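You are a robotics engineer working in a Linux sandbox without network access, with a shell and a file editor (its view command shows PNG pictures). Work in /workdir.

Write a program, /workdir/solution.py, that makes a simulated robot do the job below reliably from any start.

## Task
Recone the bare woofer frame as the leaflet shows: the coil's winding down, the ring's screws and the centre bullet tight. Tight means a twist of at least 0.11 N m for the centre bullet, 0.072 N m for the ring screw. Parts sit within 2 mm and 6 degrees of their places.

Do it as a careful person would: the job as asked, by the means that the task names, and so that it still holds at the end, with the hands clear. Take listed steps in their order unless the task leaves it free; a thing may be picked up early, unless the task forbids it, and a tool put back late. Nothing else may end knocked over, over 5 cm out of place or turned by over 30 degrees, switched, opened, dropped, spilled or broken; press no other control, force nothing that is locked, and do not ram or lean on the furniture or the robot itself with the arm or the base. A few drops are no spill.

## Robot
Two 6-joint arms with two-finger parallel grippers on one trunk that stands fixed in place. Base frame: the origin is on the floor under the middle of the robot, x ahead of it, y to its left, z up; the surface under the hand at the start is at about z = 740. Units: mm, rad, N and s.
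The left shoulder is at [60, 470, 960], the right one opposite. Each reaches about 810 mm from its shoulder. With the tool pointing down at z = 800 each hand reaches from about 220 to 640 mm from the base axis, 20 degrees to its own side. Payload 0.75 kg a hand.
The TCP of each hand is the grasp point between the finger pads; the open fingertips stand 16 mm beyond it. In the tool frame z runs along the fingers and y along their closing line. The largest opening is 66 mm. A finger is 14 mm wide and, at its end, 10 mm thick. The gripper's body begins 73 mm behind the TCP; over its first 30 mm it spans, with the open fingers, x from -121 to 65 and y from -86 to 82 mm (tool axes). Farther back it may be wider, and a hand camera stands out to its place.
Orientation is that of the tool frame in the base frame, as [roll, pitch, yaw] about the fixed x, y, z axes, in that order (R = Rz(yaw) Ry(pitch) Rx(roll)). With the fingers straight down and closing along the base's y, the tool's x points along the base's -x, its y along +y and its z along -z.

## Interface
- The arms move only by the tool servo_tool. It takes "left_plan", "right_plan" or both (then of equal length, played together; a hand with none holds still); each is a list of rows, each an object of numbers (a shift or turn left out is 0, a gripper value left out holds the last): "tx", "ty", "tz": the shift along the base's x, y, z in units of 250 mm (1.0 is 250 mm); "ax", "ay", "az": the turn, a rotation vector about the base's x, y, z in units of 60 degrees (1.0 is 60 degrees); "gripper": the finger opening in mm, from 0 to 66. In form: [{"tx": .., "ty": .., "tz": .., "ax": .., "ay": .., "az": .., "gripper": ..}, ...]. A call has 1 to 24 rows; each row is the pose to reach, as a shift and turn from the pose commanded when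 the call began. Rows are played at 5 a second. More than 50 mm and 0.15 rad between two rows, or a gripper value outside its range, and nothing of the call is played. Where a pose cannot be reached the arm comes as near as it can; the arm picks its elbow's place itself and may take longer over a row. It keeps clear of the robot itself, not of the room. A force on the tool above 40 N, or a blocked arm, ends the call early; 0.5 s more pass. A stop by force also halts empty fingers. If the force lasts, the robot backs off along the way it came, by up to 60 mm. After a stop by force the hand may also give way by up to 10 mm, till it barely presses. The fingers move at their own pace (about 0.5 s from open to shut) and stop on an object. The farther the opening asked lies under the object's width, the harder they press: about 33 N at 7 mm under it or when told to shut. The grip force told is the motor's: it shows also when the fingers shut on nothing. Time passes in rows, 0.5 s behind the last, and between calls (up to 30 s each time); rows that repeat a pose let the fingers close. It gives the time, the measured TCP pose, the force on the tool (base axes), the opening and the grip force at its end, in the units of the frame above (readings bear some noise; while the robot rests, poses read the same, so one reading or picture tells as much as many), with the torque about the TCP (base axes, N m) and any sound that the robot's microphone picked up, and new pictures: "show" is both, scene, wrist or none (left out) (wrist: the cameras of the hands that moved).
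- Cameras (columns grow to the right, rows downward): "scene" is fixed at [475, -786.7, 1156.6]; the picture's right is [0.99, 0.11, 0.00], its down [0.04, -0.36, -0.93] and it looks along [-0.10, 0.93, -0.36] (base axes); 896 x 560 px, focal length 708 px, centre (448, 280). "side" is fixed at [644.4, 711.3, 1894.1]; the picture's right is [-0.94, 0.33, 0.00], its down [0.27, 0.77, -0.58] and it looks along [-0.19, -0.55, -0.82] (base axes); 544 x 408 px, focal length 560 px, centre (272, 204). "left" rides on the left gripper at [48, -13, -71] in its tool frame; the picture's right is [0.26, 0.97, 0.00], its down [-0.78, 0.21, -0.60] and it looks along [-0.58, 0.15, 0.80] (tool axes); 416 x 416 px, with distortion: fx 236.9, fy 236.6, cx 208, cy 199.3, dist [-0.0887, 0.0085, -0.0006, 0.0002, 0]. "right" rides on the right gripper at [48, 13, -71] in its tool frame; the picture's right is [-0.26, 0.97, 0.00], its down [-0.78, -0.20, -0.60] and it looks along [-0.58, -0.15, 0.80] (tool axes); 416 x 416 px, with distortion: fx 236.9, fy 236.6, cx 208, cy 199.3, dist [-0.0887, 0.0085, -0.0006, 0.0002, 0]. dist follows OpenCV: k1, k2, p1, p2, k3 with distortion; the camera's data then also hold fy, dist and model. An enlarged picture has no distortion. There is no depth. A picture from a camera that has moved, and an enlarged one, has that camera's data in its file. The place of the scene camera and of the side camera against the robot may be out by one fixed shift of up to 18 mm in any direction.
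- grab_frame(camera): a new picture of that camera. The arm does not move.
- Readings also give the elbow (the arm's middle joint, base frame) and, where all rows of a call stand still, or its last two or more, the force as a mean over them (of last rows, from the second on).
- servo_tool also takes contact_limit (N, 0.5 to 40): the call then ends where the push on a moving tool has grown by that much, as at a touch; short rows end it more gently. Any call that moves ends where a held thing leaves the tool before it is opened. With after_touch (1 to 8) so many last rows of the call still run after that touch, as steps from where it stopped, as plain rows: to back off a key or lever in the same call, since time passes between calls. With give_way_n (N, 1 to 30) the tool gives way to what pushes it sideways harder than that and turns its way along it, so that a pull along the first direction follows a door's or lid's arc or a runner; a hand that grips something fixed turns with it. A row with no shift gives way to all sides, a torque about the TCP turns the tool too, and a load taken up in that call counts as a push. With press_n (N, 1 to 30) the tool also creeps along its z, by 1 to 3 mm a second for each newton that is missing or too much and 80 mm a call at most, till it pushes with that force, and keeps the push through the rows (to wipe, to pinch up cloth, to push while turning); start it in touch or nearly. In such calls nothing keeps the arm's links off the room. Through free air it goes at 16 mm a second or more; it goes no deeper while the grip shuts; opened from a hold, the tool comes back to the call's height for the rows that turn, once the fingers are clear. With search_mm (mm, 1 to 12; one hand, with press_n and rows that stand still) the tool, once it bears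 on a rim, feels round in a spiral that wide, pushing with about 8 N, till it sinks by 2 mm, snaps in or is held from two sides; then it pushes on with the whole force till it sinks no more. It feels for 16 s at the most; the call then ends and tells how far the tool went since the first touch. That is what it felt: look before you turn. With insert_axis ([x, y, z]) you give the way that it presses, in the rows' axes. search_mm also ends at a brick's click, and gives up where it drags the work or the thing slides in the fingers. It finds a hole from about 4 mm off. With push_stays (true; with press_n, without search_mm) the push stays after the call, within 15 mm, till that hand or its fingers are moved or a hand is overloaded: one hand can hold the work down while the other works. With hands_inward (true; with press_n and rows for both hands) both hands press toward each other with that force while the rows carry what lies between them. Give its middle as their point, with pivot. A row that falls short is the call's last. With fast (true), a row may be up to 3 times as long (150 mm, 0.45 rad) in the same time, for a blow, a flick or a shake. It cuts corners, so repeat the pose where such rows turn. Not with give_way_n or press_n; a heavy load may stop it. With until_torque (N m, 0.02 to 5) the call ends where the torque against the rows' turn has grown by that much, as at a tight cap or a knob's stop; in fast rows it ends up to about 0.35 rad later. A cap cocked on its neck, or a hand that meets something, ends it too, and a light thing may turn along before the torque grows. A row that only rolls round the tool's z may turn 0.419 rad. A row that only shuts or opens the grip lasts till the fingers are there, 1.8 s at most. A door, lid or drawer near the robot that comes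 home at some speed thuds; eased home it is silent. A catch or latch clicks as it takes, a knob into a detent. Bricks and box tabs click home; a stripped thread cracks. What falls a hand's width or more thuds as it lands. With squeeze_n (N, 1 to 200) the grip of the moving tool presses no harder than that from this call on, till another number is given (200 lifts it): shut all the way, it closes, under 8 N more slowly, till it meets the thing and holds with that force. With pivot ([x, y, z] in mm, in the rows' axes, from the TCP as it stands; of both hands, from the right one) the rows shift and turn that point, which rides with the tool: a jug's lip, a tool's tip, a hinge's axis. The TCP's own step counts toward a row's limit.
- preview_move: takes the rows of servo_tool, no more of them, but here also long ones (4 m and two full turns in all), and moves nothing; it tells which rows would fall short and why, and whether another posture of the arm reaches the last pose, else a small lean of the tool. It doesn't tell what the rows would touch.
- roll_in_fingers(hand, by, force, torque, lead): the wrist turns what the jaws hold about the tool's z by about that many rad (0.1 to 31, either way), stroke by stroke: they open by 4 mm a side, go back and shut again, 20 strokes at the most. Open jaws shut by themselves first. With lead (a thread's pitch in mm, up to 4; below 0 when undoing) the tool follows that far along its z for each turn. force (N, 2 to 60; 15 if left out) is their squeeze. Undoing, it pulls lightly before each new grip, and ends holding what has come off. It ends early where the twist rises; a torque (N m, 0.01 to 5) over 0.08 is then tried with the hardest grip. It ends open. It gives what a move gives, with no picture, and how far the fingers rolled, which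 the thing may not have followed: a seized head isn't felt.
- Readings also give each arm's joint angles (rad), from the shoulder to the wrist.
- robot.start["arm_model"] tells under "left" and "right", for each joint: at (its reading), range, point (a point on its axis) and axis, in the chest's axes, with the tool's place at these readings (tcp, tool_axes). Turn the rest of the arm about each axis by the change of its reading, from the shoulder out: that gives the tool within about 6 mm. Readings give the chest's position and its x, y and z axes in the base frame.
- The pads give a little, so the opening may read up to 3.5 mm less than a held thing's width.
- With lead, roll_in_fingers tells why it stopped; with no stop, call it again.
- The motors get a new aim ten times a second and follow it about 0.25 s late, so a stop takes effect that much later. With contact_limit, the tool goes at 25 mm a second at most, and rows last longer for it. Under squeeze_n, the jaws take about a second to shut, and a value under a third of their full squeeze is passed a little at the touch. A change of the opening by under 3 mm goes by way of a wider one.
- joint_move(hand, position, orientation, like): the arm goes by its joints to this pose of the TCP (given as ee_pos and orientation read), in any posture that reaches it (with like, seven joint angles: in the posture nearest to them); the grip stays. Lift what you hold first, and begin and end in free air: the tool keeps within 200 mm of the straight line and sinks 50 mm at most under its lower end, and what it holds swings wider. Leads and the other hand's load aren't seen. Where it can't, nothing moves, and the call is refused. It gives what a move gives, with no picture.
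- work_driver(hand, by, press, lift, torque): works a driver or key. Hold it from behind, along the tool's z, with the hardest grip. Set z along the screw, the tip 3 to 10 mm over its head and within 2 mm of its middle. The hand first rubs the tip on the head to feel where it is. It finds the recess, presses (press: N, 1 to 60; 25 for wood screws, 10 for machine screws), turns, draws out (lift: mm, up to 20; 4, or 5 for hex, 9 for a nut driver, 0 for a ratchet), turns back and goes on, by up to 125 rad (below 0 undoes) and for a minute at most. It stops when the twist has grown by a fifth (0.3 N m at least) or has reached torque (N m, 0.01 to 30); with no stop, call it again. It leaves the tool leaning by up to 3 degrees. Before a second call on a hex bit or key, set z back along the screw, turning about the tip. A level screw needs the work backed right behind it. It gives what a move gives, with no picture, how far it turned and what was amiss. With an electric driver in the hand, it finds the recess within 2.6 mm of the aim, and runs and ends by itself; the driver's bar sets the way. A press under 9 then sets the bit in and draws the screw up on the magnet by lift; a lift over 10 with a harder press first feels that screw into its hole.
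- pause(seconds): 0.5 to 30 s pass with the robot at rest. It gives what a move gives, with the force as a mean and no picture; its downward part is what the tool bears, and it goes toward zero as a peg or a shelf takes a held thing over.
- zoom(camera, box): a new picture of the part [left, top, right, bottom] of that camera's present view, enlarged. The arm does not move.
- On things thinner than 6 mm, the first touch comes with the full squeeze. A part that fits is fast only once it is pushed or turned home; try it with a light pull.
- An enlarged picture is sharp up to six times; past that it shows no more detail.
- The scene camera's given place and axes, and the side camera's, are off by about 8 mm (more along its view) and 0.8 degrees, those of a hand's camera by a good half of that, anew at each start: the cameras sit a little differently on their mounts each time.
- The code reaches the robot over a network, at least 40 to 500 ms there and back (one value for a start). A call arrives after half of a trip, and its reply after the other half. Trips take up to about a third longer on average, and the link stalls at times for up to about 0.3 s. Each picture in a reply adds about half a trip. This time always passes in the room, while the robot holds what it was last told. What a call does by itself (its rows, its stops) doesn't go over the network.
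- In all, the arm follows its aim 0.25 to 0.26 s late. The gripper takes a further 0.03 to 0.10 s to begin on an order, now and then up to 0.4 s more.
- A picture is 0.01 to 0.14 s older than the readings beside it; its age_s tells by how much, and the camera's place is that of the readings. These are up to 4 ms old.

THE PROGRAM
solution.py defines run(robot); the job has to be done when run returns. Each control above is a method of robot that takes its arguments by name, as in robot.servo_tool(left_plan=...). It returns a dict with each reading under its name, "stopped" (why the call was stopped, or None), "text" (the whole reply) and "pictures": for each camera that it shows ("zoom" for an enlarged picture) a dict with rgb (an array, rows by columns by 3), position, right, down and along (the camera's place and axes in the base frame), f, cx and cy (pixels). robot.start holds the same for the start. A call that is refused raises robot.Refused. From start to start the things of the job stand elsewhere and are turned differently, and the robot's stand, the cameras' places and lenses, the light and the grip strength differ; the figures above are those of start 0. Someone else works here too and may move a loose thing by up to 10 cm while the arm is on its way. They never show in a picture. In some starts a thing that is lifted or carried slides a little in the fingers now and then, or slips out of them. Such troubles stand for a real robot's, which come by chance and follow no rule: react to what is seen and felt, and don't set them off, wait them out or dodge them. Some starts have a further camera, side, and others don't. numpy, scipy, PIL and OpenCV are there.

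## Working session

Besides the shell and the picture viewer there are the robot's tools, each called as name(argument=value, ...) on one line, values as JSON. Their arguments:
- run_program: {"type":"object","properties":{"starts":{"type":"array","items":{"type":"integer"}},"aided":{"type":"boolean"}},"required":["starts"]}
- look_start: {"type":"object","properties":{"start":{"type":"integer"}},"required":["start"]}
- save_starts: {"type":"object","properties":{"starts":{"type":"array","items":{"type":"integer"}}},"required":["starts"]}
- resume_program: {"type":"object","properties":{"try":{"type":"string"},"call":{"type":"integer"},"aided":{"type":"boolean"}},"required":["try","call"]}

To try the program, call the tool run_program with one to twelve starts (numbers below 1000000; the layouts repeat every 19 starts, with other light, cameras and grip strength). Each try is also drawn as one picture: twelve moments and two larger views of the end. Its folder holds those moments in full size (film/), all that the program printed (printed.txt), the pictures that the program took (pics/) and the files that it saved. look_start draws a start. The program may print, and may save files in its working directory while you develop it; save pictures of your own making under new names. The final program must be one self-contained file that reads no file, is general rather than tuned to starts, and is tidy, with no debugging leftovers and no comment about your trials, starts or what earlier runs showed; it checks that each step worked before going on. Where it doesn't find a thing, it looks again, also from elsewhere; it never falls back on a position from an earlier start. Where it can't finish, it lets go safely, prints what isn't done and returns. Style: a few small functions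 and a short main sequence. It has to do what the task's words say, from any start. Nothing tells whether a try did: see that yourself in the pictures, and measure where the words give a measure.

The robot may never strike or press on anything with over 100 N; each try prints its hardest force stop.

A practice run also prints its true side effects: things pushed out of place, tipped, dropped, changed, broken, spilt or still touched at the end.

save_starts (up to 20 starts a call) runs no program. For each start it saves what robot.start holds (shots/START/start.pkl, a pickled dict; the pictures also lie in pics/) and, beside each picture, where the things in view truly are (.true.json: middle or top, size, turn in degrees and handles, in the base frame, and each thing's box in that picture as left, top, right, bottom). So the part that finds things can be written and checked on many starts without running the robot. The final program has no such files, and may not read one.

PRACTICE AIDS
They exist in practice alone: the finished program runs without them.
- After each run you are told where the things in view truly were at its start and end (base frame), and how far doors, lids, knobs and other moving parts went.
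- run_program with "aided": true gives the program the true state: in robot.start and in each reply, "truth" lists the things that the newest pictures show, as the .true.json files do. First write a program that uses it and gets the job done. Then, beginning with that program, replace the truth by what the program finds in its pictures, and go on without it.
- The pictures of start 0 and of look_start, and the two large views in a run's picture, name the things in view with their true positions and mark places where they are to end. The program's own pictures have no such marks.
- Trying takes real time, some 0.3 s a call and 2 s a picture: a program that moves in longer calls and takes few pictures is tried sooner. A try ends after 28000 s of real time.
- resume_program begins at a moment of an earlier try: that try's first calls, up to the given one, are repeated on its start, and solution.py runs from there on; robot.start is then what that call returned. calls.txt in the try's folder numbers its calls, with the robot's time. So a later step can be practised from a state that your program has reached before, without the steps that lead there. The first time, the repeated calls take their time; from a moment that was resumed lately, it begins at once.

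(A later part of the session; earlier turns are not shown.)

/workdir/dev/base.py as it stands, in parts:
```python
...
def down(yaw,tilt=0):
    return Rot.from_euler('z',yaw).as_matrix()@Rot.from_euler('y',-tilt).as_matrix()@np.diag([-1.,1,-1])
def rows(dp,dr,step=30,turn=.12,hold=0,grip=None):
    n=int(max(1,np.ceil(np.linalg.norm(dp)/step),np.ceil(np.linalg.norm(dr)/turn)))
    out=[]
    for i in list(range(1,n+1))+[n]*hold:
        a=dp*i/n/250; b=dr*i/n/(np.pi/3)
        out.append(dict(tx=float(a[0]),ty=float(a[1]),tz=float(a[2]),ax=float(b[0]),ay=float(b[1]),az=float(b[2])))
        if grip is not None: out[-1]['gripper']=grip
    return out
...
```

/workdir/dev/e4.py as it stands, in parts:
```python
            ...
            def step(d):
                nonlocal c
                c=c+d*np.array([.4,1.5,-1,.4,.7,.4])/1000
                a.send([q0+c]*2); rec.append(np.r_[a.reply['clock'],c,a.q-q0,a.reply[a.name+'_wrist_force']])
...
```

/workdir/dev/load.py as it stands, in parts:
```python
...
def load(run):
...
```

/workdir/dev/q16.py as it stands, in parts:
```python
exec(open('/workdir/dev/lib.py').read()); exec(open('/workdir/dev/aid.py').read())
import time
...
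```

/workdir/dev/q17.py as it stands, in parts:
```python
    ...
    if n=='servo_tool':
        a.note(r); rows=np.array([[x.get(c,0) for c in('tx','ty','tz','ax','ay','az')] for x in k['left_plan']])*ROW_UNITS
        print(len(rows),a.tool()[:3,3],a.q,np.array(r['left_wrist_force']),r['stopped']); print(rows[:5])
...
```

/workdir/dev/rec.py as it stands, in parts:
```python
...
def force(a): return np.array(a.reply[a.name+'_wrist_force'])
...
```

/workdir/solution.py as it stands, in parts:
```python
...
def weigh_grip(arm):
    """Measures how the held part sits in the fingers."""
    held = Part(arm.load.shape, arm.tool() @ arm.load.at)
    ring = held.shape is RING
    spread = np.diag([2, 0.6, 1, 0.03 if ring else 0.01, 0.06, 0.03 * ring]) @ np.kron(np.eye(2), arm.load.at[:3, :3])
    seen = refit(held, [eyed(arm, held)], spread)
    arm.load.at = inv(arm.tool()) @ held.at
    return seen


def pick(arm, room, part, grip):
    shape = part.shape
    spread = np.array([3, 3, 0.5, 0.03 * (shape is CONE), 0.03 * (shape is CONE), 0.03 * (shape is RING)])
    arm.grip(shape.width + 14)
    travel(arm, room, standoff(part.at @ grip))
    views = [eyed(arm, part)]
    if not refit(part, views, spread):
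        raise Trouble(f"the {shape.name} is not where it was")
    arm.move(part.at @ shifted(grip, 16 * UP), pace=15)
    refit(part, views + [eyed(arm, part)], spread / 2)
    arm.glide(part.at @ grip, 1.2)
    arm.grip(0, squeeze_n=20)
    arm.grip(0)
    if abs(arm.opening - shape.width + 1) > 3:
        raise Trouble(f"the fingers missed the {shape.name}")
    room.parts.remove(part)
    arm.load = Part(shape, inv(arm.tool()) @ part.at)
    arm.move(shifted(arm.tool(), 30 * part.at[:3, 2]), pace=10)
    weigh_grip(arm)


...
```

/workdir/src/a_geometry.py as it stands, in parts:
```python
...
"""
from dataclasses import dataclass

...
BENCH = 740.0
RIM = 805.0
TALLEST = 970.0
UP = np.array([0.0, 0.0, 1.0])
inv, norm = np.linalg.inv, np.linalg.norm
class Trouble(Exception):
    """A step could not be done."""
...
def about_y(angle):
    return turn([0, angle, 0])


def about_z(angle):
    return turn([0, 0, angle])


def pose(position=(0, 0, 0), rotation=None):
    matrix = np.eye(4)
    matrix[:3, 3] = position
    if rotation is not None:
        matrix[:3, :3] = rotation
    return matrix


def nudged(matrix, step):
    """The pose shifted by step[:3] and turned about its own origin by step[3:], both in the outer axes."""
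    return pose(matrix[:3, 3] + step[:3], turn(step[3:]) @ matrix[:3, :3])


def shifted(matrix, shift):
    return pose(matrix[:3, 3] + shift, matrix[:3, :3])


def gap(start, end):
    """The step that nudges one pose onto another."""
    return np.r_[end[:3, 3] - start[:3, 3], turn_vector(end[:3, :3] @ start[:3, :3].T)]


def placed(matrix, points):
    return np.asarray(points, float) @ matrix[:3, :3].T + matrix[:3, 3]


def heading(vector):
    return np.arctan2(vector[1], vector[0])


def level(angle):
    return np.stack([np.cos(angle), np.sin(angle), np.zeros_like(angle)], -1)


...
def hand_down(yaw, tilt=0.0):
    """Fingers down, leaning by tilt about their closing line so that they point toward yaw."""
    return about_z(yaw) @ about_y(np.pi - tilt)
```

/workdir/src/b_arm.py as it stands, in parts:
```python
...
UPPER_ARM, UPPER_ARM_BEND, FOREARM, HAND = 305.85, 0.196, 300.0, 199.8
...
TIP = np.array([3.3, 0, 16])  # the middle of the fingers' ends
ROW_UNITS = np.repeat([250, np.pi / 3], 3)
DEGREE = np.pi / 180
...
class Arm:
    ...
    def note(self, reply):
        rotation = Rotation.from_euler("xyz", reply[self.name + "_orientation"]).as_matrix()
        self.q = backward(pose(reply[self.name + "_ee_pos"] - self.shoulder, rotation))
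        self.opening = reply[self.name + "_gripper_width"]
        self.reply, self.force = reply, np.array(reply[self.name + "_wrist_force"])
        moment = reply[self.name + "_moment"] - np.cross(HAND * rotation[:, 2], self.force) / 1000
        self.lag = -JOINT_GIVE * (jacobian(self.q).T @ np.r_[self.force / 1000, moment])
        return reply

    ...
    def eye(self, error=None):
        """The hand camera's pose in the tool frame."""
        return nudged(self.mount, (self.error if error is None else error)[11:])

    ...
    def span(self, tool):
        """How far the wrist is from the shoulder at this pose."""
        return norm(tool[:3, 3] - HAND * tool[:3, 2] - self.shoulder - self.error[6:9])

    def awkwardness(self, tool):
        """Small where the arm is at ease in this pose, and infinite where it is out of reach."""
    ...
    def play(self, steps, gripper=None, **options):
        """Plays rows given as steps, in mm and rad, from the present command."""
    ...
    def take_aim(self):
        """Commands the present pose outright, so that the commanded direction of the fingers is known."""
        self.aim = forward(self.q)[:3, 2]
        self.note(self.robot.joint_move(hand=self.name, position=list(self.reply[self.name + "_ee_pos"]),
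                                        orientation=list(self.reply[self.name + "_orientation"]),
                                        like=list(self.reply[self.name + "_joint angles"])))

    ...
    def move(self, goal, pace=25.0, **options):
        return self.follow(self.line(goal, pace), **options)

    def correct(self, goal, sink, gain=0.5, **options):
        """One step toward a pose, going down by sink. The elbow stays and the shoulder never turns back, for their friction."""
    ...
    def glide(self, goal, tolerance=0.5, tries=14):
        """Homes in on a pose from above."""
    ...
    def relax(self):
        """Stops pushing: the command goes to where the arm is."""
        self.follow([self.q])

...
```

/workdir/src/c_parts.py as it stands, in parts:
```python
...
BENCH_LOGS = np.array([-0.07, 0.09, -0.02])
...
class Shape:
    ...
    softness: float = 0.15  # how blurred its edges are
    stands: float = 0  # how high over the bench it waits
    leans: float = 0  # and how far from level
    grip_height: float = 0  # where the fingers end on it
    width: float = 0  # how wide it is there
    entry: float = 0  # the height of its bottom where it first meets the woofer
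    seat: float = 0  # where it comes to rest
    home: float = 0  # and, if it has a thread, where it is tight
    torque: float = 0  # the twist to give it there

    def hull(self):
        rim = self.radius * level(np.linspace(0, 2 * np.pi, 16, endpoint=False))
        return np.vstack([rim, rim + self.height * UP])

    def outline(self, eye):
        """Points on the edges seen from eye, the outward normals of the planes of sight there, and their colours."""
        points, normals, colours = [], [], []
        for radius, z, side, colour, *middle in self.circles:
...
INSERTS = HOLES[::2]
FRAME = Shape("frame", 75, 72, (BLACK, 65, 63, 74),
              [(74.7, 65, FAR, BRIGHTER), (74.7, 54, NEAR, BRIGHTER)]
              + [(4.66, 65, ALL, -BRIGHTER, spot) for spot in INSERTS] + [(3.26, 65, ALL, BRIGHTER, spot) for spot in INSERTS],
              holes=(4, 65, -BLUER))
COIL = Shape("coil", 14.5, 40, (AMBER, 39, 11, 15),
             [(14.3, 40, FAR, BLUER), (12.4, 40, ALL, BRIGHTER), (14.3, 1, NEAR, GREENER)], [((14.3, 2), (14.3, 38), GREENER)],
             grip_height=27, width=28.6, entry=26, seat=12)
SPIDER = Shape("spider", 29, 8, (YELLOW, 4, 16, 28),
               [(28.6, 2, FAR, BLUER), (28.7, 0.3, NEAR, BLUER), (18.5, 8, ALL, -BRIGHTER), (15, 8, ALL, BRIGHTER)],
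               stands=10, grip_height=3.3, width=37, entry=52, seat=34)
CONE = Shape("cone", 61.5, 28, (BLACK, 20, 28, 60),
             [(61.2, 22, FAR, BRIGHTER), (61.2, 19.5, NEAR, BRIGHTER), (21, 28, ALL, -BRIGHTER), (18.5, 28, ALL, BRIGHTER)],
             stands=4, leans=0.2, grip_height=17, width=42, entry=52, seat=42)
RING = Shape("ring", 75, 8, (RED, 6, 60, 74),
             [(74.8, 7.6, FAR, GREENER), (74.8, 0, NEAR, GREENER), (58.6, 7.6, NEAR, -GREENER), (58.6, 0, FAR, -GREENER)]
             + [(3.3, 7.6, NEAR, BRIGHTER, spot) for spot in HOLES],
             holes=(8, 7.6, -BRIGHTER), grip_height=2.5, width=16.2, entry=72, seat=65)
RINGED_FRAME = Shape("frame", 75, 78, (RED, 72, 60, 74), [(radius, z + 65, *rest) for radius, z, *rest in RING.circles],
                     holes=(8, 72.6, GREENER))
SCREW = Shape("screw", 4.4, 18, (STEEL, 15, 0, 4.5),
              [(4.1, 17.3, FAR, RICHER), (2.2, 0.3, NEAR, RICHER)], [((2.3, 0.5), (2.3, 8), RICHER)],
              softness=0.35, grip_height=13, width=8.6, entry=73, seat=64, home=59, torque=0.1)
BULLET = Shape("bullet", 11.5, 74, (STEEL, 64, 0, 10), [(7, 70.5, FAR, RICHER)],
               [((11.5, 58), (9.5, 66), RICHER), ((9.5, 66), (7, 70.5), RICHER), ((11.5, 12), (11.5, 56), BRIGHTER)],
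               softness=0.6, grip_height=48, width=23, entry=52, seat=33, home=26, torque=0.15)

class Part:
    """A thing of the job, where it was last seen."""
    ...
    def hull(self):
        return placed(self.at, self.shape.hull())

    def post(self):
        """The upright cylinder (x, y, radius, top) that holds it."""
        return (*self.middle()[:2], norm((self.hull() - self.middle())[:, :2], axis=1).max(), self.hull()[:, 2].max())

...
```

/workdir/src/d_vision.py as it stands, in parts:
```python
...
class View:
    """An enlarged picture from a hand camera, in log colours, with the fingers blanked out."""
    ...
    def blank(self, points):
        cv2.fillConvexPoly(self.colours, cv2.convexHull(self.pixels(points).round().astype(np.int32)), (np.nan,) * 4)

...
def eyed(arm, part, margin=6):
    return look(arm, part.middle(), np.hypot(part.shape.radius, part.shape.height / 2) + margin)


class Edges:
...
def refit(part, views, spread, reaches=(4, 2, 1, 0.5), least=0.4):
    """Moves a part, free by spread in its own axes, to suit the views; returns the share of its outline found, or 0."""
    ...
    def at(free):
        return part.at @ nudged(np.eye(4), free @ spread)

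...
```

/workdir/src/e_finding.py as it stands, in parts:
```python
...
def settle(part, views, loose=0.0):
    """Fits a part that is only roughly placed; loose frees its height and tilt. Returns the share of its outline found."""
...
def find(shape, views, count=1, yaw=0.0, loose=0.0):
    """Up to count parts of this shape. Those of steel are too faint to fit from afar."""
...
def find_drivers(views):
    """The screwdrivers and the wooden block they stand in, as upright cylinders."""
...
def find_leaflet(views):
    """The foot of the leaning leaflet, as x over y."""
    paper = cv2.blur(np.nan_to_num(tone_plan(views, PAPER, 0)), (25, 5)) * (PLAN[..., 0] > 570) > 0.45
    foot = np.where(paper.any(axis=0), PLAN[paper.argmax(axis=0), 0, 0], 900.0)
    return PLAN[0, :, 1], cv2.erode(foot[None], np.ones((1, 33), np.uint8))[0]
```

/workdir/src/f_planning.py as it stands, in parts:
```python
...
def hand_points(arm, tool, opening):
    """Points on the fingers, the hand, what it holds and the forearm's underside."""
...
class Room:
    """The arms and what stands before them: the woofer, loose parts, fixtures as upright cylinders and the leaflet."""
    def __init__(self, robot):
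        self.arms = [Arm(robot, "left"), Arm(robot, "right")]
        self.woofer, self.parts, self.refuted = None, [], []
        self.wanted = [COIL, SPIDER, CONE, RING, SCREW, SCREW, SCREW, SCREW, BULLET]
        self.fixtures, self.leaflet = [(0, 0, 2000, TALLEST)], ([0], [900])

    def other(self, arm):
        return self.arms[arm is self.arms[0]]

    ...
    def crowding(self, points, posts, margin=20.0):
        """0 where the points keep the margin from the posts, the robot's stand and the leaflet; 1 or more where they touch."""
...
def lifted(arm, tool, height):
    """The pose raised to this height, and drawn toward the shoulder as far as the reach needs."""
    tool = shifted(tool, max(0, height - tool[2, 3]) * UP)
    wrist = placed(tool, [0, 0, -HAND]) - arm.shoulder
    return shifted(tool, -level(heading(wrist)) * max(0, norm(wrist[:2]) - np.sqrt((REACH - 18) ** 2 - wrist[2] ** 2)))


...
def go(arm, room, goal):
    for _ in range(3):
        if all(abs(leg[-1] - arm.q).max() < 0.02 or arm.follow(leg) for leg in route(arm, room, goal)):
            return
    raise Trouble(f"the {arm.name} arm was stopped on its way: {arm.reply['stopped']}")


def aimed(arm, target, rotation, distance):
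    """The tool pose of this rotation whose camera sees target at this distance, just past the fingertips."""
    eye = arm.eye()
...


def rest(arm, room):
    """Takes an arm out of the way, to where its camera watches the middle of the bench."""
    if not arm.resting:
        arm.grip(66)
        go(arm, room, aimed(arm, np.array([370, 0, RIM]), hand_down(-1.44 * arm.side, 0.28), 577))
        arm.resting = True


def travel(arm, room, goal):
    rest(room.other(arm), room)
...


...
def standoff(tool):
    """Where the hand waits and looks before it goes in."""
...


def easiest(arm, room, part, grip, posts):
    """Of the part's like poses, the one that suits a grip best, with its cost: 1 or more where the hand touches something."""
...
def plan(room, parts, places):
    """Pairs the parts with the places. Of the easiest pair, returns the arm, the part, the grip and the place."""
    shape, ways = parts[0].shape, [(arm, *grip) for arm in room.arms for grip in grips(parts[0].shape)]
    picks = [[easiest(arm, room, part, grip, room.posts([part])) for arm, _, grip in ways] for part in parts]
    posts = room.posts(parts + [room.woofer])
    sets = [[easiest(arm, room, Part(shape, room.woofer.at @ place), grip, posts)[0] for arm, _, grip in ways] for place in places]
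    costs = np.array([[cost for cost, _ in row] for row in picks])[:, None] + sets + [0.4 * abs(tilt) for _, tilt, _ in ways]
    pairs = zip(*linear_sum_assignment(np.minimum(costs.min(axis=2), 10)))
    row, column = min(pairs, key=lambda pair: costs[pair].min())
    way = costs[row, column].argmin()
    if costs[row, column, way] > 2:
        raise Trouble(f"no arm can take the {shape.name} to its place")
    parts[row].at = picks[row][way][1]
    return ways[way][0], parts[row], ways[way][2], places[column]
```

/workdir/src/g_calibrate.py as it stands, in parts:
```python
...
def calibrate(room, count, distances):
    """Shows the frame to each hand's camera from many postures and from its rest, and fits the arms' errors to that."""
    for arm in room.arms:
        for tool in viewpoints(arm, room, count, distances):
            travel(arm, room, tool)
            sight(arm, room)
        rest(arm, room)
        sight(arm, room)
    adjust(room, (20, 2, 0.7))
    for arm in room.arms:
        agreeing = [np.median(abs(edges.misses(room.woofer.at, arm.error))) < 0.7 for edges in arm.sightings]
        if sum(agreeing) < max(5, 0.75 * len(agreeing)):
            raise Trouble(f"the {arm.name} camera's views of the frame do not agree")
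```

```bash
cd /workdir; python3 - <<'E'
p='src/g_calibrate.py'; s=open(p).read()
s=s.replace("arm.error))) < 0.7 for","arm.error))) < 1 for")
open(p,'w').write(s)
p='src/f_planning.py'; s=open(p).read()
s=s.replace('''        arm.grip(66)
        go(arm, room, aimed(arm, np.array([370, 0, RIM]), hand_down(-1.44 * arm.side, 0.28), 577))
''','''        go(arm, room, aimed(arm, np.array([370, 0, RIM]), hand_down(-1.44 * arm.side, 0.28), 577))
        arm.grip(66)
''')
s=s.replace("self.woofer, self.parts, self.refuted = None, [], []","self.woofer, self.parts = None, []")
open(p,'w').write(s)
p='src/c_parts.py'; s=open(p).read()
s=s.replace('''    torque: float = 0  # the twist to give it there
''','''    turn_height: float = 0  # where in the woofer the fingers end while they turn it
    torque: float = 0  # the twist to give it
''')
s=s.replace("home=59, torque=0.1)","home=59, turn_height=73.4, torque=0.1)").replace("home=26, torque=0.15)","home=26, turn_height=77, torque=0.15)")
open(p,'w').write(s)
E
cat > src/h_survey.py <<'E'


# ---------------------------------------------------------------- surveying

def overview(room, x, y, box):
    """A view straight down from high over this spot, by the nearer hand."""
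    arm = room.arms[y < 0]
    camera = pose([x, y, 1150], about_y(-0.08) @ [[0, -1, 0], [-1, 0, 0], [0, 0, -1]])
    travel(arm, room, camera @ inv(arm.eye()))
    view = View(arm, box)
    arm.balance = arm.balance + np.nan_to_num(BENCH_LOGS - view.bench + view.bench.mean())
    return view


def find_frame(room):
    for y in (85, -85, 260, -260):
        for frame in find(FRAME, [overview(room, 280, y, (30, 0, 386, 356))], loose=0.1):
            return Part(FRAME, pose([*frame.at[:2, 3], BENCH], about_z(heading(frame.at[:3, 0]))))
    raise Trouble("the woofer frame is not to be seen")


def survey(room):
    """Finds the fixtures and the parts still wanted, from more places if some do not show at first."""
    room.parts, views = [], []
    for x, shift in ((280, 0), (360, 60), (320, -60)):
        views += [overview(room, x, y + shift, (92, 0, 324, 232)) for y in (-85, -220, -360, 350, 220, 85)]
        room.fixtures, room.leaflet = find_drivers(views), find_leaflet(views)
        for shape in (CONE, SPIDER, COIL, RING, BULLET, SCREW):
            for view in views:
                for part in [room.woofer] + [part for part in room.parts if part.shape is not RING]:
                    view.blank(part.hull())
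            missing = room.wanted.count(shape) - sum(part.shape is shape for part in room.parts)
            room.parts += find(shape, views, missing) if missing else []
        if len(room.parts) == len(room.wanted):
            break


def prepare(room):
    """Calibrates the arms from high up, where nothing is in the way, then surveys the bench and calibrates low down."""
    for arm in room.arms:
        arm.sightings = []
    room.fixtures, room.woofer = [(0, 0, 2000, TALLEST)], find_frame(room)
    calibrate(room, 6, (250, 420))
    survey(room)
    calibrate(room, 5, (125, 210))


def watch_woofer(arm, room):
    """Follows the woofer: with the resting hand's camera if it has moved far, and finely with the working hand's."""
    woofer, watcher = room.woofer, room.other(arm)
    seen = Part(woofer.shape, woofer.at)
    if settle(seen, [eyed(watcher, seen, 20)]) < 0.5:
        seen, = find(woofer.shape, [eyed(watcher, woofer, 120)], yaw=heading(woofer.at[:3, 0])) or [woofer]
    if norm(gap(woofer.at, seen.at)[:2]) > 2.5:
        woofer.at = seen.at
    view = eyed(arm, woofer)
    if arm.load:
        view.blank(placed(arm.tool(), arm.load.hull()))
    refit(woofer, [view], [2, 2, 0, 0, 0, 0.02])
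E
cat > src/i_handling.py <<'E'


# ---------------------------------------------------------------- handling

HOPS = [(0, 0), (1.3, 0), (-1.3, 0), (0, 1.3), (0, -1.3), (1.7, 1.7), (-1.7, -1.7), (1.7, -1.7), (-1.7, 1.7)]


def weigh_grip(arm):
    """Measures how the held part sits in the fingers."""
    held = Part(arm.load.shape, arm.tool() @ arm.load.at)
    turns = {RING: [0.03, 0.06, 0.03], SCREW: [0, 0, 0]}.get(held.shape, [0.01, 0.06, 0])
    refit(held, [eyed(arm, held)], np.diag([2, 0.6, 1.5, *turns]) @ np.kron(np.eye(2), arm.load.at[:3, :3]))
    arm.load.at = inv(arm.tool()) @ held.at


def pick(arm, room, part, grip):
    shape = part.shape
    spread = np.array([3, 3, 0.5 + 10 * shape.leans, shape.leans / 5, shape.leans / 5, 0.03 * bool(shape.holes)])
    arm.grip(shape.width + 14)
    travel(arm, room, standoff(part.at @ grip))
    views = [eyed(arm, part, 10)]
    if not refit(part, views, spread, (6, 4, 2, 1, 0.5)):
        raise Trouble(f"the {shape.name} is not where it was")
    arm.move(shifted(part.at @ grip, 16 * UP), pace=15)
    if not refit(part, [eyed(arm, part)], spread / 2, least=0.3):
        raise Trouble(f"the {shape.name} is no longer under the hand")
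    arm.glide(part.at @ grip, 1.2)
    arm.grip(0, squeeze_n=20)
    arm.grip(0)
    if abs(arm.opening - shape.width + 1) > 3:
        raise Trouble(f"the fingers missed the {shape.name}")
    room.parts.remove(part)
    held = inv(arm.tool()) @ part.at
    arm.load = Part(shape, shifted(held, [0, -placed(held @ grip, TIP)[1], 0]))
    arm.move(shifted(arm.tool(), 30 * UP), pace=10)
    weigh_grip(arm)


def lower(arm, goal):
    """Lowers the hand toward a pose, and a little past it, till something bears it; returns how high over the pose it is."""
    heights = [gap(goal, arm.tool())[2]]
    friction = 2900 / norm(placed(goal, [0, 0, -HAND])[:2] - arm.shoulder[:2])
    while heights[-1] > -3 and len(heights) < 30:
        arm.correct(goal, 2.5, gain=0.3)
        heights.append(gap(goal, arm.tool())[2])
        if len(heights) > 2 and heights[-3] - heights[-1] < 1.5 and arm.force[2] > friction + 3:
            break
    return heights[-1]


def insert(arm, room, place):
    """Sets the held part on its seat in the woofer, feeling round for the way in if it catches."""
    shape, woofer = arm.load.shape, room.woofer
    place = inv(woofer.at) @ easiest(arm, room, Part(shape, woofer.at @ place), inv(arm.load.at), room.posts([woofer]))[1]

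    def over(height, hop=(0, 0)):
        return shifted(woofer.at @ place, [*hop, height - shape.seat]) @ inv(arm.load.at)

    travel(arm, room, lifted(arm, over(100), 0))
    watch_woofer(arm, room)
    arm.move(lifted(arm, over(100), 0))
    for hop in HOPS:
        arm.move(over(shape.entry + 14, hop), pace=15)
        weigh_grip(arm)
        arm.glide(over(shape.entry + 2, hop), 0.4)
        if lower(arm, over(shape.seat, hop)) < 2.5:
            return
        arm.move(shifted(arm.tool(), (shape.entry - shape.seat + 4) * UP), pace=10)
        watch_woofer(arm, room)
    raise Trouble(f"the {shape.name} does not go down to its seat")


def let_go(arm):
    arm.load = None
    arm.relax()
    arm.grip(min(arm.opening + 12, 66))
    arm.move(standoff(arm.tool()), pace=12)


def put_back(arm, room, part):
    """Sets the held part down where it was picked up."""
    travel(arm, room, shifted(part.at, 25 * UP) @ inv(arm.load.at))
    lower(arm, part.at @ inv(arm.load.at))
    room.parts.append(part)


def check_seated(arm, room, shape, place):
    """Looks whether a part that was let go sits in its place."""
    if shape is RING:
        room.woofer.shape = RINGED_FRAME
    refit(room.woofer, [eyed(arm, room.woofer)], [2, 2, 0, 0, 0, 0.02])
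    part = Part(shape, room.woofer.at @ place)
    seen = refit(part, [eyed(viewer, part) for viewer in room.arms], [2, 2, 3, 0.04, 0.04, 0.02 * (shape is RING)], least=0.3)
    miss = gap(room.woofer.at @ place, part.at)
    if not seen or norm(miss[:2]) > 2 or abs(miss[2]) > 2 or norm(miss[3:]) > 6 * DEGREE:
        raise Trouble(f"the {shape.name} does not sit in its place")


def fit_part(room, shape, places):
    """Brings a part of this shape to one of the places in the woofer, and returns which."""
    parts = [part for part in room.parts if part.shape is shape]
    if not parts:
        raise Trouble(f"the {shape.name} is not to be seen")
    arm, part, grip, which = plan(room, parts, places)
    try:
        pick(arm, room, part, grip)
        insert(arm, room, places[which])
    except Trouble:
        if arm.load:
            put_back(arm, room, part)
        raise
    finally:
        let_go(arm)
    if not shape.torque:
        check_seated(arm, room, shape, places[which])
    room.wanted.remove(shape)
    return which


# ---------------------------------------------------------------- tightening

ROLLS = np.arange(-2.7, 2.71, 0.3)


def stances(room, shape, place):
    """Ways to turn a part: their cost, the arm, the tool's pose in the woofer at the start of a stroke, and the stroke's angle."""
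    spot, posts = np.r_[place[:2, 3], shape.turn_height], room.posts([room.woofer])
    for arm in room.arms:
        for tilt in np.radians([0, 3, 6, 9, 12, 16]):
            rotation = hand_down(heading(placed(room.woofer.at, spot) - arm.shoulder), tilt)
            tool = pose(placed(room.woofer.at, spot) - rotation @ [0, 0, 16 + 6 * tilt], rotation)
            if arm.awkwardness(tool) < np.inf:
                rolled = [tool @ pose(rotation=about_z(angle)) for angle in ROLLS]
                clear = [room.crowding(hand_points(arm, there, shape.width + 10), posts) < 0.2 for there in rolled]
                for first, last in combinations(range(len(ROLLS)), 2):
                    sweep, aside = ROLLS[last] - ROLLS[first], abs(ROLLS[last] + ROLLS[first])
                    if sweep < 3.7 and all(clear[first:last + 1]):
                        yield arm.awkwardness(tool) + 3 * tilt + 1 / sweep + aside / 100, arm, inv(room.woofer.at) @ rolled[first], sweep


def roll(arm, angle, opening, **options):
    """Opens or shuts the fingers and turns the hand about them; returns how far it turned."""
    count, start = int(abs(angle) / 0.4) + 1, arm.q[5]
    steps = [np.r_[0, 0, 0, arm.aim * angle * i / count] for i in range(count + 1)]
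    arm.play(steps[:1] + steps, gripper=opening, **options)
    return arm.q[5] - start


def take_stance(room, shape, place):
    """Brings the open fingers down round a threaded part; returns the arm and the angle of its strokes."""
    _, arm, tool, sweep = min(stances(room, shape, place), key=lambda option: option[0], default=[None] * 4)
    if not arm:
        raise Trouble(f"no arm can turn the {shape.name}")
    arm.grip(shape.width + 10)
    travel(arm, room, lifted(arm, shifted(room.woofer.at @ tool, 45 * UP), 0))
    watch_woofer(arm, room)
    arm.move(shifted(room.woofer.at @ tool, (shape.seat + shape.height - shape.turn_height + 8) * UP), pace=15)
    arm.take_aim()
    arm.glide(room.woofer.at @ tool, 0.7)
    return arm, sweep


def tighten(room, shape, place):
    """Turns a part down its thread, stroke by stroke, till it twice holds against the twist asked for."""
    arm, sweep = take_stance(room, shape, place)
    start, held = arm.q[5], 0
    try:
        for _ in range(int(70 / sweep)):
            arm.grip(0, squeeze_n=200)
            if abs(arm.opening - shape.width + 1) > 3:
                raise Trouble(f"the fingers missed the {shape.name}")
            turned = roll(arm, start + sweep - arm.q[5], 0, until_torque=shape.torque)
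            held = held + 1 if arm.reply["stopped"] and turned < 0.6 else 0
            if held == 2:
                return
            roll(arm, start - arm.q[5], shape.width + 10)
        raise Trouble(f"the {shape.name} does not get tight")
    finally:
        let_go(arm)
E
sed -i 's/return ways\[way\]\[0\], parts\[row\], ways\[way\]\[2\], places\[column\]/return ways[way][0], parts[row], ways[way][2], column/; s/returns the arm, the part, the grip and the place\./returns the arm, the part, the grip and the place'"'"'s number./' src/f_planning.py
sed -i 's/^from dataclasses import dataclass/from dataclasses import dataclass\nfrom itertools import combinations/' src/a_geometry.py
cat > src/z_main.py <<'E'


# ---------------------------------------------------------------- the job

def persist(room, step, *arguments):
    """Tries a step a few times, looking over the bench afresh after each trouble."""
    for _ in range(3):
        try:
            return step(room, *arguments)
        except Trouble as trouble:
            print(f"Trying again: {trouble}.")
            if step is not prepare:
                survey(room)
    return step(room, *arguments)


def mount(room, shape, spots=((0, 0, 0),)):
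    places = [pose(spot + shape.seat * UP) for spot in spots]
    while places:
        place = places.pop(persist(room, fit_part, shape, places))
        if shape.torque:
            persist(room, tighten, shape, place)


def run(robot):
    room, left = Room(robot), [COIL, SPIDER, CONE, RING, SCREW, BULLET]
    try:
        persist(room, prepare)
        while left:
            mount(room, left[0], INSERTS if left[0] is SCREW else np.zeros((1, 3)))
            left.pop(0)
    except (Trouble, robot.Refused) as trouble:
        print(f"Stopped: {trouble}. Not done: {', '.join(shape.name for shape in left)}.")
    for arm in room.arms:
        rest(arm, room)
E
python3 - <<'E'
import pickle
L=pickle.load(open('/workdir/dev/layouts.pkl','rb')); print(type(L),len(L)); 
for t in L[0]: print(t)
E
```

```text
<class 'dict'> 19
{'name': 'bare woofer frame', 'centre': [360.0, -36.0, 776.0], 'size': [149.0, 149.0, 72.0], 'yaw': -84.0, 'tilt': 0, 'foot_top_z': [740.0, 812.0], 'box': [247, 167, 309, 222]}
{'name': 'voice coil', 'centre': [370.0, 335.0, 760.0], 'size': [29.0, 29.0, 40.0], 'yaw': 162.0, 'tilt': 0, 'foot_top_z': [740.0, 780.0], 'box': [326, 328, 342, 348]}
{'name': 'spider ring', 'centre': [331.0, 232.0, 754.0], 'size': [58.0, 58.0, 8.0], 'yaw': -90.0, 'tilt': 0, 'foot_top_z': [750.0, 758.0], 'box': [318, 281, 344, 305]}
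{'name': 'paper cone', 'centre': [497.0, 289.0, 754.0], 'size': [123.0, 123.0, 28.0], 'yaw': -97.0, 'tilt': 0, 'foot_top_z': [740.0, 768.0], 'box': [240, 310, 299, 367]}
{'name': 'clamp ring', 'centre': [356.0, -215.0, 744.0], 'size': [150.0, 150.0, 8.0], 'yaw': -88.0, 'tilt': 0, 'foot_top_z': [740.0, 748.0], 'box': [228, 132, 282, 176]}
{'name': 'centre bullet', 'centre': [605.0, -184.0, 777.0], 'size': [23.0, 23.0, 74.0], 'yaw': -32.0, 'tilt': 0, 'foot_top_z': [740.0, 814.0], 'box': [160, 168, 172, 192]}
{'name': 'ring screw', 'centre': [470.0, -179.0, 749.0], 'size': [9.0, 9.0, 18.0], 'yaw': -28.0, 'tilt': 0, 'foot_top_z': [740.0, 758.0]}
{'name': 'ring screw', 'centre': [520.0, 70.0, 749.0], 'size': [9.0, 9.0, 18.0], 'yaw': -96.0, 'tilt': 0, 'foot_top_z': [740.0, 758.0]}
{'name': 'ring screw', 'centre': [472.0, -54.0, 749.0], 'size': [9.0, 9.0, 18.0], 'yaw': 24.0, 'tilt': 0, 'foot_top_z': [740.0, 758.0]}
{'name': 'ring screw', 'centre': [468.0, -250.0, 749.0], 'size': [9.0, 9.0, 18.0], 'yaw': -104.0, 'tilt': 0, 'foot_top_z': [740.0, 758.0]}
{'name': 'electric cross screwdriver', 'centre': [549.0, -247.0, 899.0], 'size': [42.0, 42.0, 134.0], 'yaw': -90.0, 'tilt': 0, 'foot_top_z': [832.0, 966.0], 'box': [161, 96, 186, 143]}
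{'name': 'way bar (green end pushed in: it drives in; red: o', 'centre': [544.0, -247.0, 848.0], 'moves': 'slides', 'axis': [-1.0, 0.0, -0.01], 'now': 5.0, 'shut_open': [-5.0, 5.0]}
{'name': 'cross screwdriver', 'centre': [550.0, -334.0, 841.0], 'size': [32.0, 28.0, 190.0], 'yaw': -90.0, 'tilt': 1, 'foot_top_z': [746.0, 936.0], 'box': [158, 84, 172, 102]}
{'name': 'electric cross screwdriver shaft', 'centre': [550.0, -247.0, 795.0], 'moves': 'turns', 'axis': [-0.01, 0.0, 1.0], 'pivot': [550.0, -247.0, 746.0], 'now': -0.0, 'shut_open': [0.0, 360.0]}
```

```bash
cd /workdir; cat > dev/aid.py <<'E'
NAMES={'bare woofer frame':FRAME,'voice coil':COIL,'spider ring':SPIDER,'paper cone':CONE,'clamp ring':RING,'ring screw':SCREW,'centre bullet':BULLET}
def true_things(T):
    parts=[];fixtures=[];frame=None;leaflet=([0],[900])
    for t in T:
        c=np.array(t['centre'],float)
        if t['name'] in NAMES:
            sh=NAMES[t['name']]; p=Part(sh,pose(c-[0,0,sh.height/2],about_z(np.radians(t['yaw']+(45 if sh is FRAME else 0))))); p.tilt=t.get('tilt',0)
            if sh is FRAME: frame=p
            else: parts.append(p)
        if t['name']=='electric cross screwdriver':
            x,y=c[:2]; y-=44; fixtures=[(x, y + 44, 32, 967), (x, y - 43, 20, 938)] + [(x, y + along, 38, 798) for along in np.linspace(-70, 70, 5)]
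        if t['name']=='leaflet':
            d=level(np.radians(t['yaw'])); n=level(np.radians(t['yaw']-90)); e=[c+n*t['size'][1]/2+s*210*d for s in(1,-1)]
            leaflet=([e[0][1]-41,e[0][1]-40,e[1][1]+40,e[1][1]+41],[900,e[0][0],e[1][0],900])
    return frame,parts,fixtures,leaflet
E
cat > dev/mock.py <<'E'
# kinematic dry run of the whole program with vision replaced by the truth
import sys,pickle,glob,time
for f in sorted(glob.glob('/workdir/src/*.py'))+['/workdir/dev/aid.py']: exec(compile(open(f).read(),f,'exec'))
np.set_printoptions(precision=2,suppress=True,linewidth=200)
LAY=pickle.load(open('/workdir/dev/layouts.pkl','rb'))
class Mock:
    Refused=KeyError
    def __init__(s,k):
        s.start=pickle.load(open(f'/workdir/shots/{k}/start.pkl','rb')); s.r=dict(s.start); s.clock=0; s.calls=0; s.worst=(0,''); s.span=0; s.turned=0
        s.T={n:pose(s.r[n+'_ee_pos'],Rotation.from_euler('xyz',s.r[n+'_orientation']).as_matrix()) for n in('left','right')}
        for n in s.T: s.r[n+'_wrist_force']=[0,0,0]; s.r[n+'_moment']=np.zeros(3)
        s.frame,s.parts,s.fix,s.leaf=true_things(LAY[k])
    def out(s,stopped=None):
        for n,T in s.T.items(): s.r[n+'_ee_pos']=T[:3,3].copy(); s.r[n+'_orientation']=Rotation.from_matrix(T[:3,:3]).as_euler('xyz')
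        s.calls+=1; return dict(s.r,stopped=stopped)
    def joint_move(s,**k): return s.out()
    def servo_tool(s,**k):
        n='left' if 'left_plan' in k else 'right'; rows=k[n+'_plan']; assert 0<len(rows)<=24; T0=P=s.T[n]; s.clock+=.2*len(rows)+.8; a=[a for a in ROOM.arms if a.name==n][0]
        if 'until_torque' in k and s.turned>39: return s.out('torque')
        for r in rows:
            T=nudged(T0,np.array([r[x] for x in('tx','ty','tz','ax','ay','az')])*ROW_UNITS); g=gap(P,T)
            pure=norm(np.cross(g[3:],P[:3,2]))<1e-3 and norm(g[:3])<1e-6
            assert norm(g[:3])<=50 and norm(g[3:])<=(.419 if pure else .15),(g,sys._getframe(2).f_code.co_name); P=T
            if 'until_torque' in k: s.turned+=norm(g[3:])
            if 'gripper' in r: s.r[n+'_gripper_width']=r['gripper'] or WIDTH[0]-.7
            s.span=max(s.span,a.span(T))
            if r is rows[-1] or len(rows)>3:
                posts=np.array(s.fix+[p.post() for p in s.parts if p is not CUR[0] and p.at is not None]+([s.frame.post()] if norm(T[:2,3]-s.frame.at[:2,3])>110 or T[2,3]>880 else []))
                pts=hand_points(a,T,s.r[n+'_gripper_width']); keep=ROOM.leaflet; ROOM.leaflet=s.leaf
                c=ROOM.crowding(pts,posts,10); ROOM.leaflet=keep
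                if c>s.worst[0]: s.worst=(round(c,2),CUR[0] and CUR[0].shape.name,[f.f_code.co_name for f in(sys._getframe(3),sys._getframe(4))],T[:3,3].round())
        s.T[n]=P; return s.out()
class View:
    bench=BENCH_LOGS
    def __init__(s,arm,box): s.arm=arm; arm.robot.clock+=.5
    def blank(s,p): pass
def refit(part,*a,**k): return 1.
settle=refit
def sight(arm,room): pass
def adjust(*a): pass
_cal=calibrate
def calibrate(room,n,d):
    try: _cal(room,n,d)
    except Trouble as t: assert 'agree' in str(t),t
def find(shape,views,count=1,**k): return [Part(FRAME,R.frame.at)] if shape is FRAME else [p for p in R.parts if p.shape is shape][:count]
def find_drivers(v): return R.fix
def find_leaflet(v): return R.leaf
WIDTH=[0];CUR=[None]
_room=Room.__init__
def _ri(s,r):
    global ROOM; ROOM=s; _room(s,r)
Room.__init__=_ri
_plan=plan
def plan(room,parts,places):
    arm,part,grip,w=_plan(room,parts,places); WIDTH[0]=part.shape.width; CUR[0]=part; R.turned=0
    c=easiest(arm,room,part,grip,room.posts([part]))[0]; c2=easiest(arm,room,Part(part.shape,room.woofer.at@places[w]),grip,room.posts(parts+[room.woofer]))[0]
    O.append(f"{part.shape.name[:3]} {arm.name[0]} t{np.degrees(np.arccos(-grip[2,2])):.0f} {c:.1f}+{c2:.1f}"); return arm,part,grip,w
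_pick=pick
def pick(arm,room,part,grip): _pick(arm,room,part,grip); R.parts.remove(part)
_ts=take_stance
def take_stance(room,shape,place):
    arm,sweep=_ts(room,shape,place); O[-1]+=f" [{arm.name[0]} {sweep:.1f} t{np.degrees(np.arccos(min(1,-arm.tool()[2,2]))):.0f} s{arm.span(arm.tool()):.0f}]"; return arm,sweep
for k in map(int,sys.argv[1:]):
    R=Mock(k); O=[]; t0=time.time(); CUR[0]=None; run(R)
    print(k,' | '.join(O),'\n    sim',round(R.clock),'calls',R.calls,'span',round(R.span),'worst',R.worst,'cpu',round(time.time()-t0),flush=True)
E
timeout 550 python3 dev/mock.py 1 2>&1 | tail -20
```

```text
1 coi l t0 0.0+0.0 | spi l t0 0.0+0.0 | con l t0 0.0+0.0 | rin r t0 0.0+0.1 | scr l t0 0.0+0.0 [l 3.6 t1 s430] | scr r t8 0.0+0.0 [l 3.6 t1 s497] | scr l t8 0.0+0.0 [l 3.6 t1 s564] | scr l t24 0.0+0.0 [l 3.6 t1 s507] | bul l t50 0.1+0.1 [l 3.6 t2 s503] 
    sim 1279 calls 619 span 583 worst (np.float64(0.45), 'bullet', ['move', 'pick'], array([497., -87., 848.])) cpu 30
```

```bash
cd /workdir; export OMP_NUM_THREADS=1 OPENBLAS_NUM_THREADS=1; (timeout 560 python3 dev/mock.py 0 2 3 4 5 6 7 8 9 > /tmp/m1.txt 2>&1 &  timeout 560 python3 dev/mock.py 10 11 12 13 14 15 16 17 18 > /tmp/m2.txt 2>&1; wait); cat /tmp/m1.txt /tmp/m2.txt | sed 's/np.float64//; s/array//'
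```

```text
Trying again: no arm can take the bullet to its place.
Trying again: no arm can take the bullet to its place.
Trying again: no arm can take the bullet to its place.
Stopped: no arm can take the bullet to its place. Not done: bullet.
0 coi l t8 0.0+0.0 | spi l t8 0.0+0.0 | con l t8 0.0+0.0 | rin r t0 0.0+0.0 | scr l t16 0.0+0.0 [l 3.6 t1 s531] | scr r t0 0.2+0.0 [r 3.6 t1 s533] | scr r t15 0.1+0.0 [r 3.6 t1 s467] | scr r t32 0.1+0.0 [l 3.6 t1 s574] 
    sim 1232 calls 576 span 586 worst ((0.03), 'screw', ['<genexpr>', 'go'], ([ 468., -245.,  841.])) cpu 39
2 coi l t0 0.1+0.0 | spi l t0 0.0+0.0 | con l t0 0.0+0.0 | rin r t24 0.0+0.0 | scr l t0 0.0+0.0 [l 3.6 t1 s476] | scr r t16 0.0+0.0 [l 3.6 t1 s492] | scr r t24 0.0+0.1 [l 3.6 t1 s546] | scr l t16 0.2+0.0 [l 3.6 t1 s413] | bul l t0 0.0+0.0 [l 3.6 t2 s485] 
    sim 1308 calls 634 span 584 worst (0, '') cpu 37
3 coi l t16 0.0+0.0 | spi l t15 0.0+0.0 | con l t16 0.0+0.0 | rin r t0 0.0+0.0 | scr l t0 0.0+0.0 [l 3.6 t1 s546] | scr r t0 0.0+0.0 [r 3.6 t1 s560] | scr l t8 0.0+0.0 [l 3.6 t2 s582] | scr l t24 0.0+0.0 [r 3.6 t1 s489] | bul l t32 0.0+0.0 [r 3.6 t2 s562] 
    sim 1299 calls 628 span 592 worst (0, '') cpu 30
4 coi l t0 0.0+0.1 | spi l t0 0.0+0.1 | con l t8 0.0+0.0 | rin r t0 0.0+0.0 | scr l t0 0.0+0.0 [l 3.6 t1 s504] | scr r t8 0.0+0.0 [r 3.6 t1 s549] | scr r t16 0.0+0.0 [r 3.6 t8 s580] | scr r t50 0.5+0.0 [l 3.6 t1 s562] | bul l t32 0.0+0.0 [l 3.6 t2 s575] 
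    sim 1283 calls 626 span 589 worst ((0.07), 'screw', ['<genexpr>', 'go'], ([522., -40., 812.])) cpu 33
5 coi l t0 0.0+0.0 | spi l t0 0.0+0.0 | con l t0 0.0+0.0 | rin r t0 0.0+0.0 | scr r t0 0.0+0.0 [l 3.6 t1 s537] | scr r t16 0.0+0.0 [l 3.6 t5 s573] | scr r t24 0.0+0.0 [l 3.6 t1 s461] | scr l t24 0.1+0.0 [l 3.6 t1 s527] | bul l t16 0.1+0.0 [l 3.6 t2 s533] 
    sim 1311 calls 635 span 580 worst (0, '') cpu 34
6 coi r t8 0.0+0.0 | spi r t32 0.1+0.0 | con l t40 0.1+0.0 | rin r t0 0.0+0.0 | scr r t24 0.0+0.0 [r 3.6 t1 s444] | scr r t8 0.3+0.0 [r 3.6 t1 s518] | scr r t32 0.3+0.0 [r 3.6 t1 s578] | scr r t16 0.3+0.0 [r 3.6 t1 s513] | bul r t24 0.0+0.0 [r 3.6 t2 s516] 
    sim 1249 calls 615 span 590 worst (0, '') cpu 31
7 coi l t16 0.0+0.0 | spi l t8 0.0+0.1 | con l t16 0.0+0.0 | rin r t0 0.0+0.0 | scr l t0 0.0+0.0 [l 3.6 t1 s536] | scr r t0 0.0+0.0 [r 3.6 t1 s512] | scr l t8 0.0+0.0 [l 3.6 t2 s573] | scr l t16 0.0+0.0 [r 3.6 t1 s453] | bul r t0 0.1+0.0 [r 3.6 t2 s524] 
    sim 1272 calls 620 span 583 worst (0, '') cpu 31
8 coi r t24 0.0+0.0 | spi l t16 0.0+0.1 | con l t24 0.0+0.0 | rin r t0 0.0+0.0 | scr r t0 0.0+0.0 [r 3.6 t1 s495] | scr r t0 0.0+0.0 [r 3.6 t1 s440] | scr l t8 0.0+0.0 [r 3.6 t1 s523] | scr r t16 0.1+0.0 [r 3.6 t1 s571] | bul r t16 0.0+0.0 [r 3.6 t2 s510] 
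    sim 1284 calls 623 span 584 worst (0, '') cpu 35
9 coi l t8 0.0+0.0 | spi l t8 0.0+0.0 | con l t8 0.0+0.0 | rin r t0 0.0+0.0 | scr l t8 0.0+0.0 [l 3.6 t1 s517] | scr l t8 0.0+0.0 [l 3.6 t1 s572] | scr r t8 0.0+0.0 [r 3.6 t1 s545] | scr r t16 0.1+0.0 [r 3.6 t1 s487] | bul l t24 0.0+0.0 [r 3.6 t2 s558] 
    sim 1280 calls 622 span 584 worst (0, '') cpu 31
10 coi l t0 0.0+0.0 | spi l t0 0.0+0.0 | con l t0 0.0+0.0 | rin r t0 0.0+0.0 | scr l t0 0.0+0.0 [l 3.6 t1 s544] | scr r t8 0.0+0.0 [r 3.6 t2 s573] | scr r t0 0.1+0.0 [r 3.6 t1 s525] | scr r t16 0.0+0.0 [l 3.6 t1 s489] | bul l t0 0.0+0.0 [l 3.6 t2 s560] 
    sim 1290 calls 629 span 584 worst (0, '') cpu 35
11 coi l t0 0.0+0.0 | spi l t8 0.1+0.0 | con l t0 0.0+0.0 | rin r t0 0.0+0.0 | scr l t0 0.0+0.0 [l 3.6 t1 s444] | scr r t0 0.1+0.0 [l 3.6 t1 s527] | scr r t32 0.0+0.0 [l 3.6 t1 s502] | scr l t8 1.3+0.0 [l 3.6 t1 s576] | bul l t8 0.0+0.0 [l 3.6 t2 s515] 
    sim 1290 calls 627 span 588 worst (0, '') cpu 36
12 coi r t32 0.0+0.0 | spi l t8 0.0+0.0 | con l t8 0.0+0.0 | rin r t0 0.0+0.0 | scr r t0 0.0+0.0 [l 3.6 t1 s525] | scr r t16 0.1+0.0 [r 3.6 t1 s509] | scr r t32 0.0+0.0 [l 3.6 t1 s563] | scr r t30 0.2+0.0 [r 3.6 t1 s446] | bul l t16 0.0+0.0 [r 3.6 t2 s517] 
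    sim 1328 calls 640 span 585 worst (0, '') cpu 40
13 coi l t8 0.0+0.0 | spi l t8 0.0+0.0 | con l t8 0.0+0.0 | rin r t0 0.0+0.0 | scr r t0 0.1+0.0 [r 3.6 t1 s549] | scr r t0 0.1+0.0 [r 3.6 t1 s495] | scr l t32 0.0+0.0 [l 3.6 t2 s579] | scr r t50 0.6+0.1 [l 3.6 t1 s528] | bul l t50 0.0+0.1 [r 3.6 t2 s565] 
    sim 1301 calls 627 span 589 worst ((0.02), 'screw', ['glide', 'pick'], ([ 579., -158.,  768.])) cpu 34
14 coi l t8 0.0+0.0 | spi l t8 0.0+0.0 | con l t8 0.0+0.0 | rin r t0 0.0+0.0 | scr r t0 0.0+0.0 [r 3.6 t1 s545] | scr l t0 0.0+0.0 [l 3.6 t1 s509] | scr r t0 0.0+0.0 [r 3.6 t1 s494] | scr l t8 0.0+0.0 [l 3.6 t1 s569] | bul l t16 0.0+0.0 [r 3.6 t2 s563] 
    sim 1277 calls 629 span 584 worst ((0.19), 'ring', ['move', 'pick'], ([ 352., -153.,  776.])) cpu 35
15 coi l t0 0.0+0.0 | spi l t0 0.0+0.0 | con l t0 0.0+0.0 | rin r t24 0.1+0.0 | scr l t0 0.1+0.0 [l 3.6 t1 s448] | scr l t8 0.0+0.0 [l 3.6 t1 s392] | scr l t24 0.0+0.0 [l 3.6 t1 s523] | scr r t30 0.0+0.0 [l 3.6 t1 s476] | bul l t0 0.0+0.0 [l 3.6 t2 s463] 
    sim 1284 calls 627 span 583 worst (0, '') cpu 32
16 coi l t8 0.0+0.0 | spi l t8 0.0+0.0 | con l t8 0.0+0.0 | rin r t0 0.0+0.0 | scr l t0 0.0+0.0 [l 3.6 t1 s512] | scr l t0 0.0+0.0 [l 3.6 t1 s554] | scr r t0 0.1+0.0 [r 3.6 t1 s537] | scr r t16 0.0+0.0 [r 3.6 t8 s579] | bul l t8 0.0+0.0 [l 3.6 t2 s579] 
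    sim 1267 calls 617 span 593 worst (0, '') cpu 31
17 coi r t32 0.1+0.0 | spi l t16 0.0+0.0 | con l t16 0.0+0.0 | rin r t0 0.0+0.0 | scr r t0 0.0+0.0 [r 3.6 t1 s503] | scr r t8 0.0+0.0 [r 3.6 t1 s570] | scr r t32 0.0+0.0 [l 3.6 t2 s582] | scr l t15 0.7+0.0 [l 3.6 t1 s540] | bul r t8 0.0+0.0 [r 3.6 t2 s575] 
    sim 1268 calls 623 span 592 worst ((0.4), 'screw', ['pick', 'pick'], ([292.,  23., 769.])) cpu 34
18 coi l t8 0.0+0.0 | spi l t0 0.0+0.0 | con l t0 0.0+0.0 | rin r t0 0.0+0.0 | scr l t0 0.0+0.0 [l 3.6 t1 s561] | scr l t0 0.0+0.0 [l 3.6 t1 s495] | scr l t16 0.1+0.0 [r 3.6 t1 s502] | scr r t16 0.1+0.0 [r 3.6 t1 s544] | bul l t0 0.0+0.0 [l 3.6 t2 s567] 
    sim 1272 calls 625 span 582 worst ((0.0), 'bullet', ['move', 'insert'], ([361.,   4., 885.])) cpu 28
```

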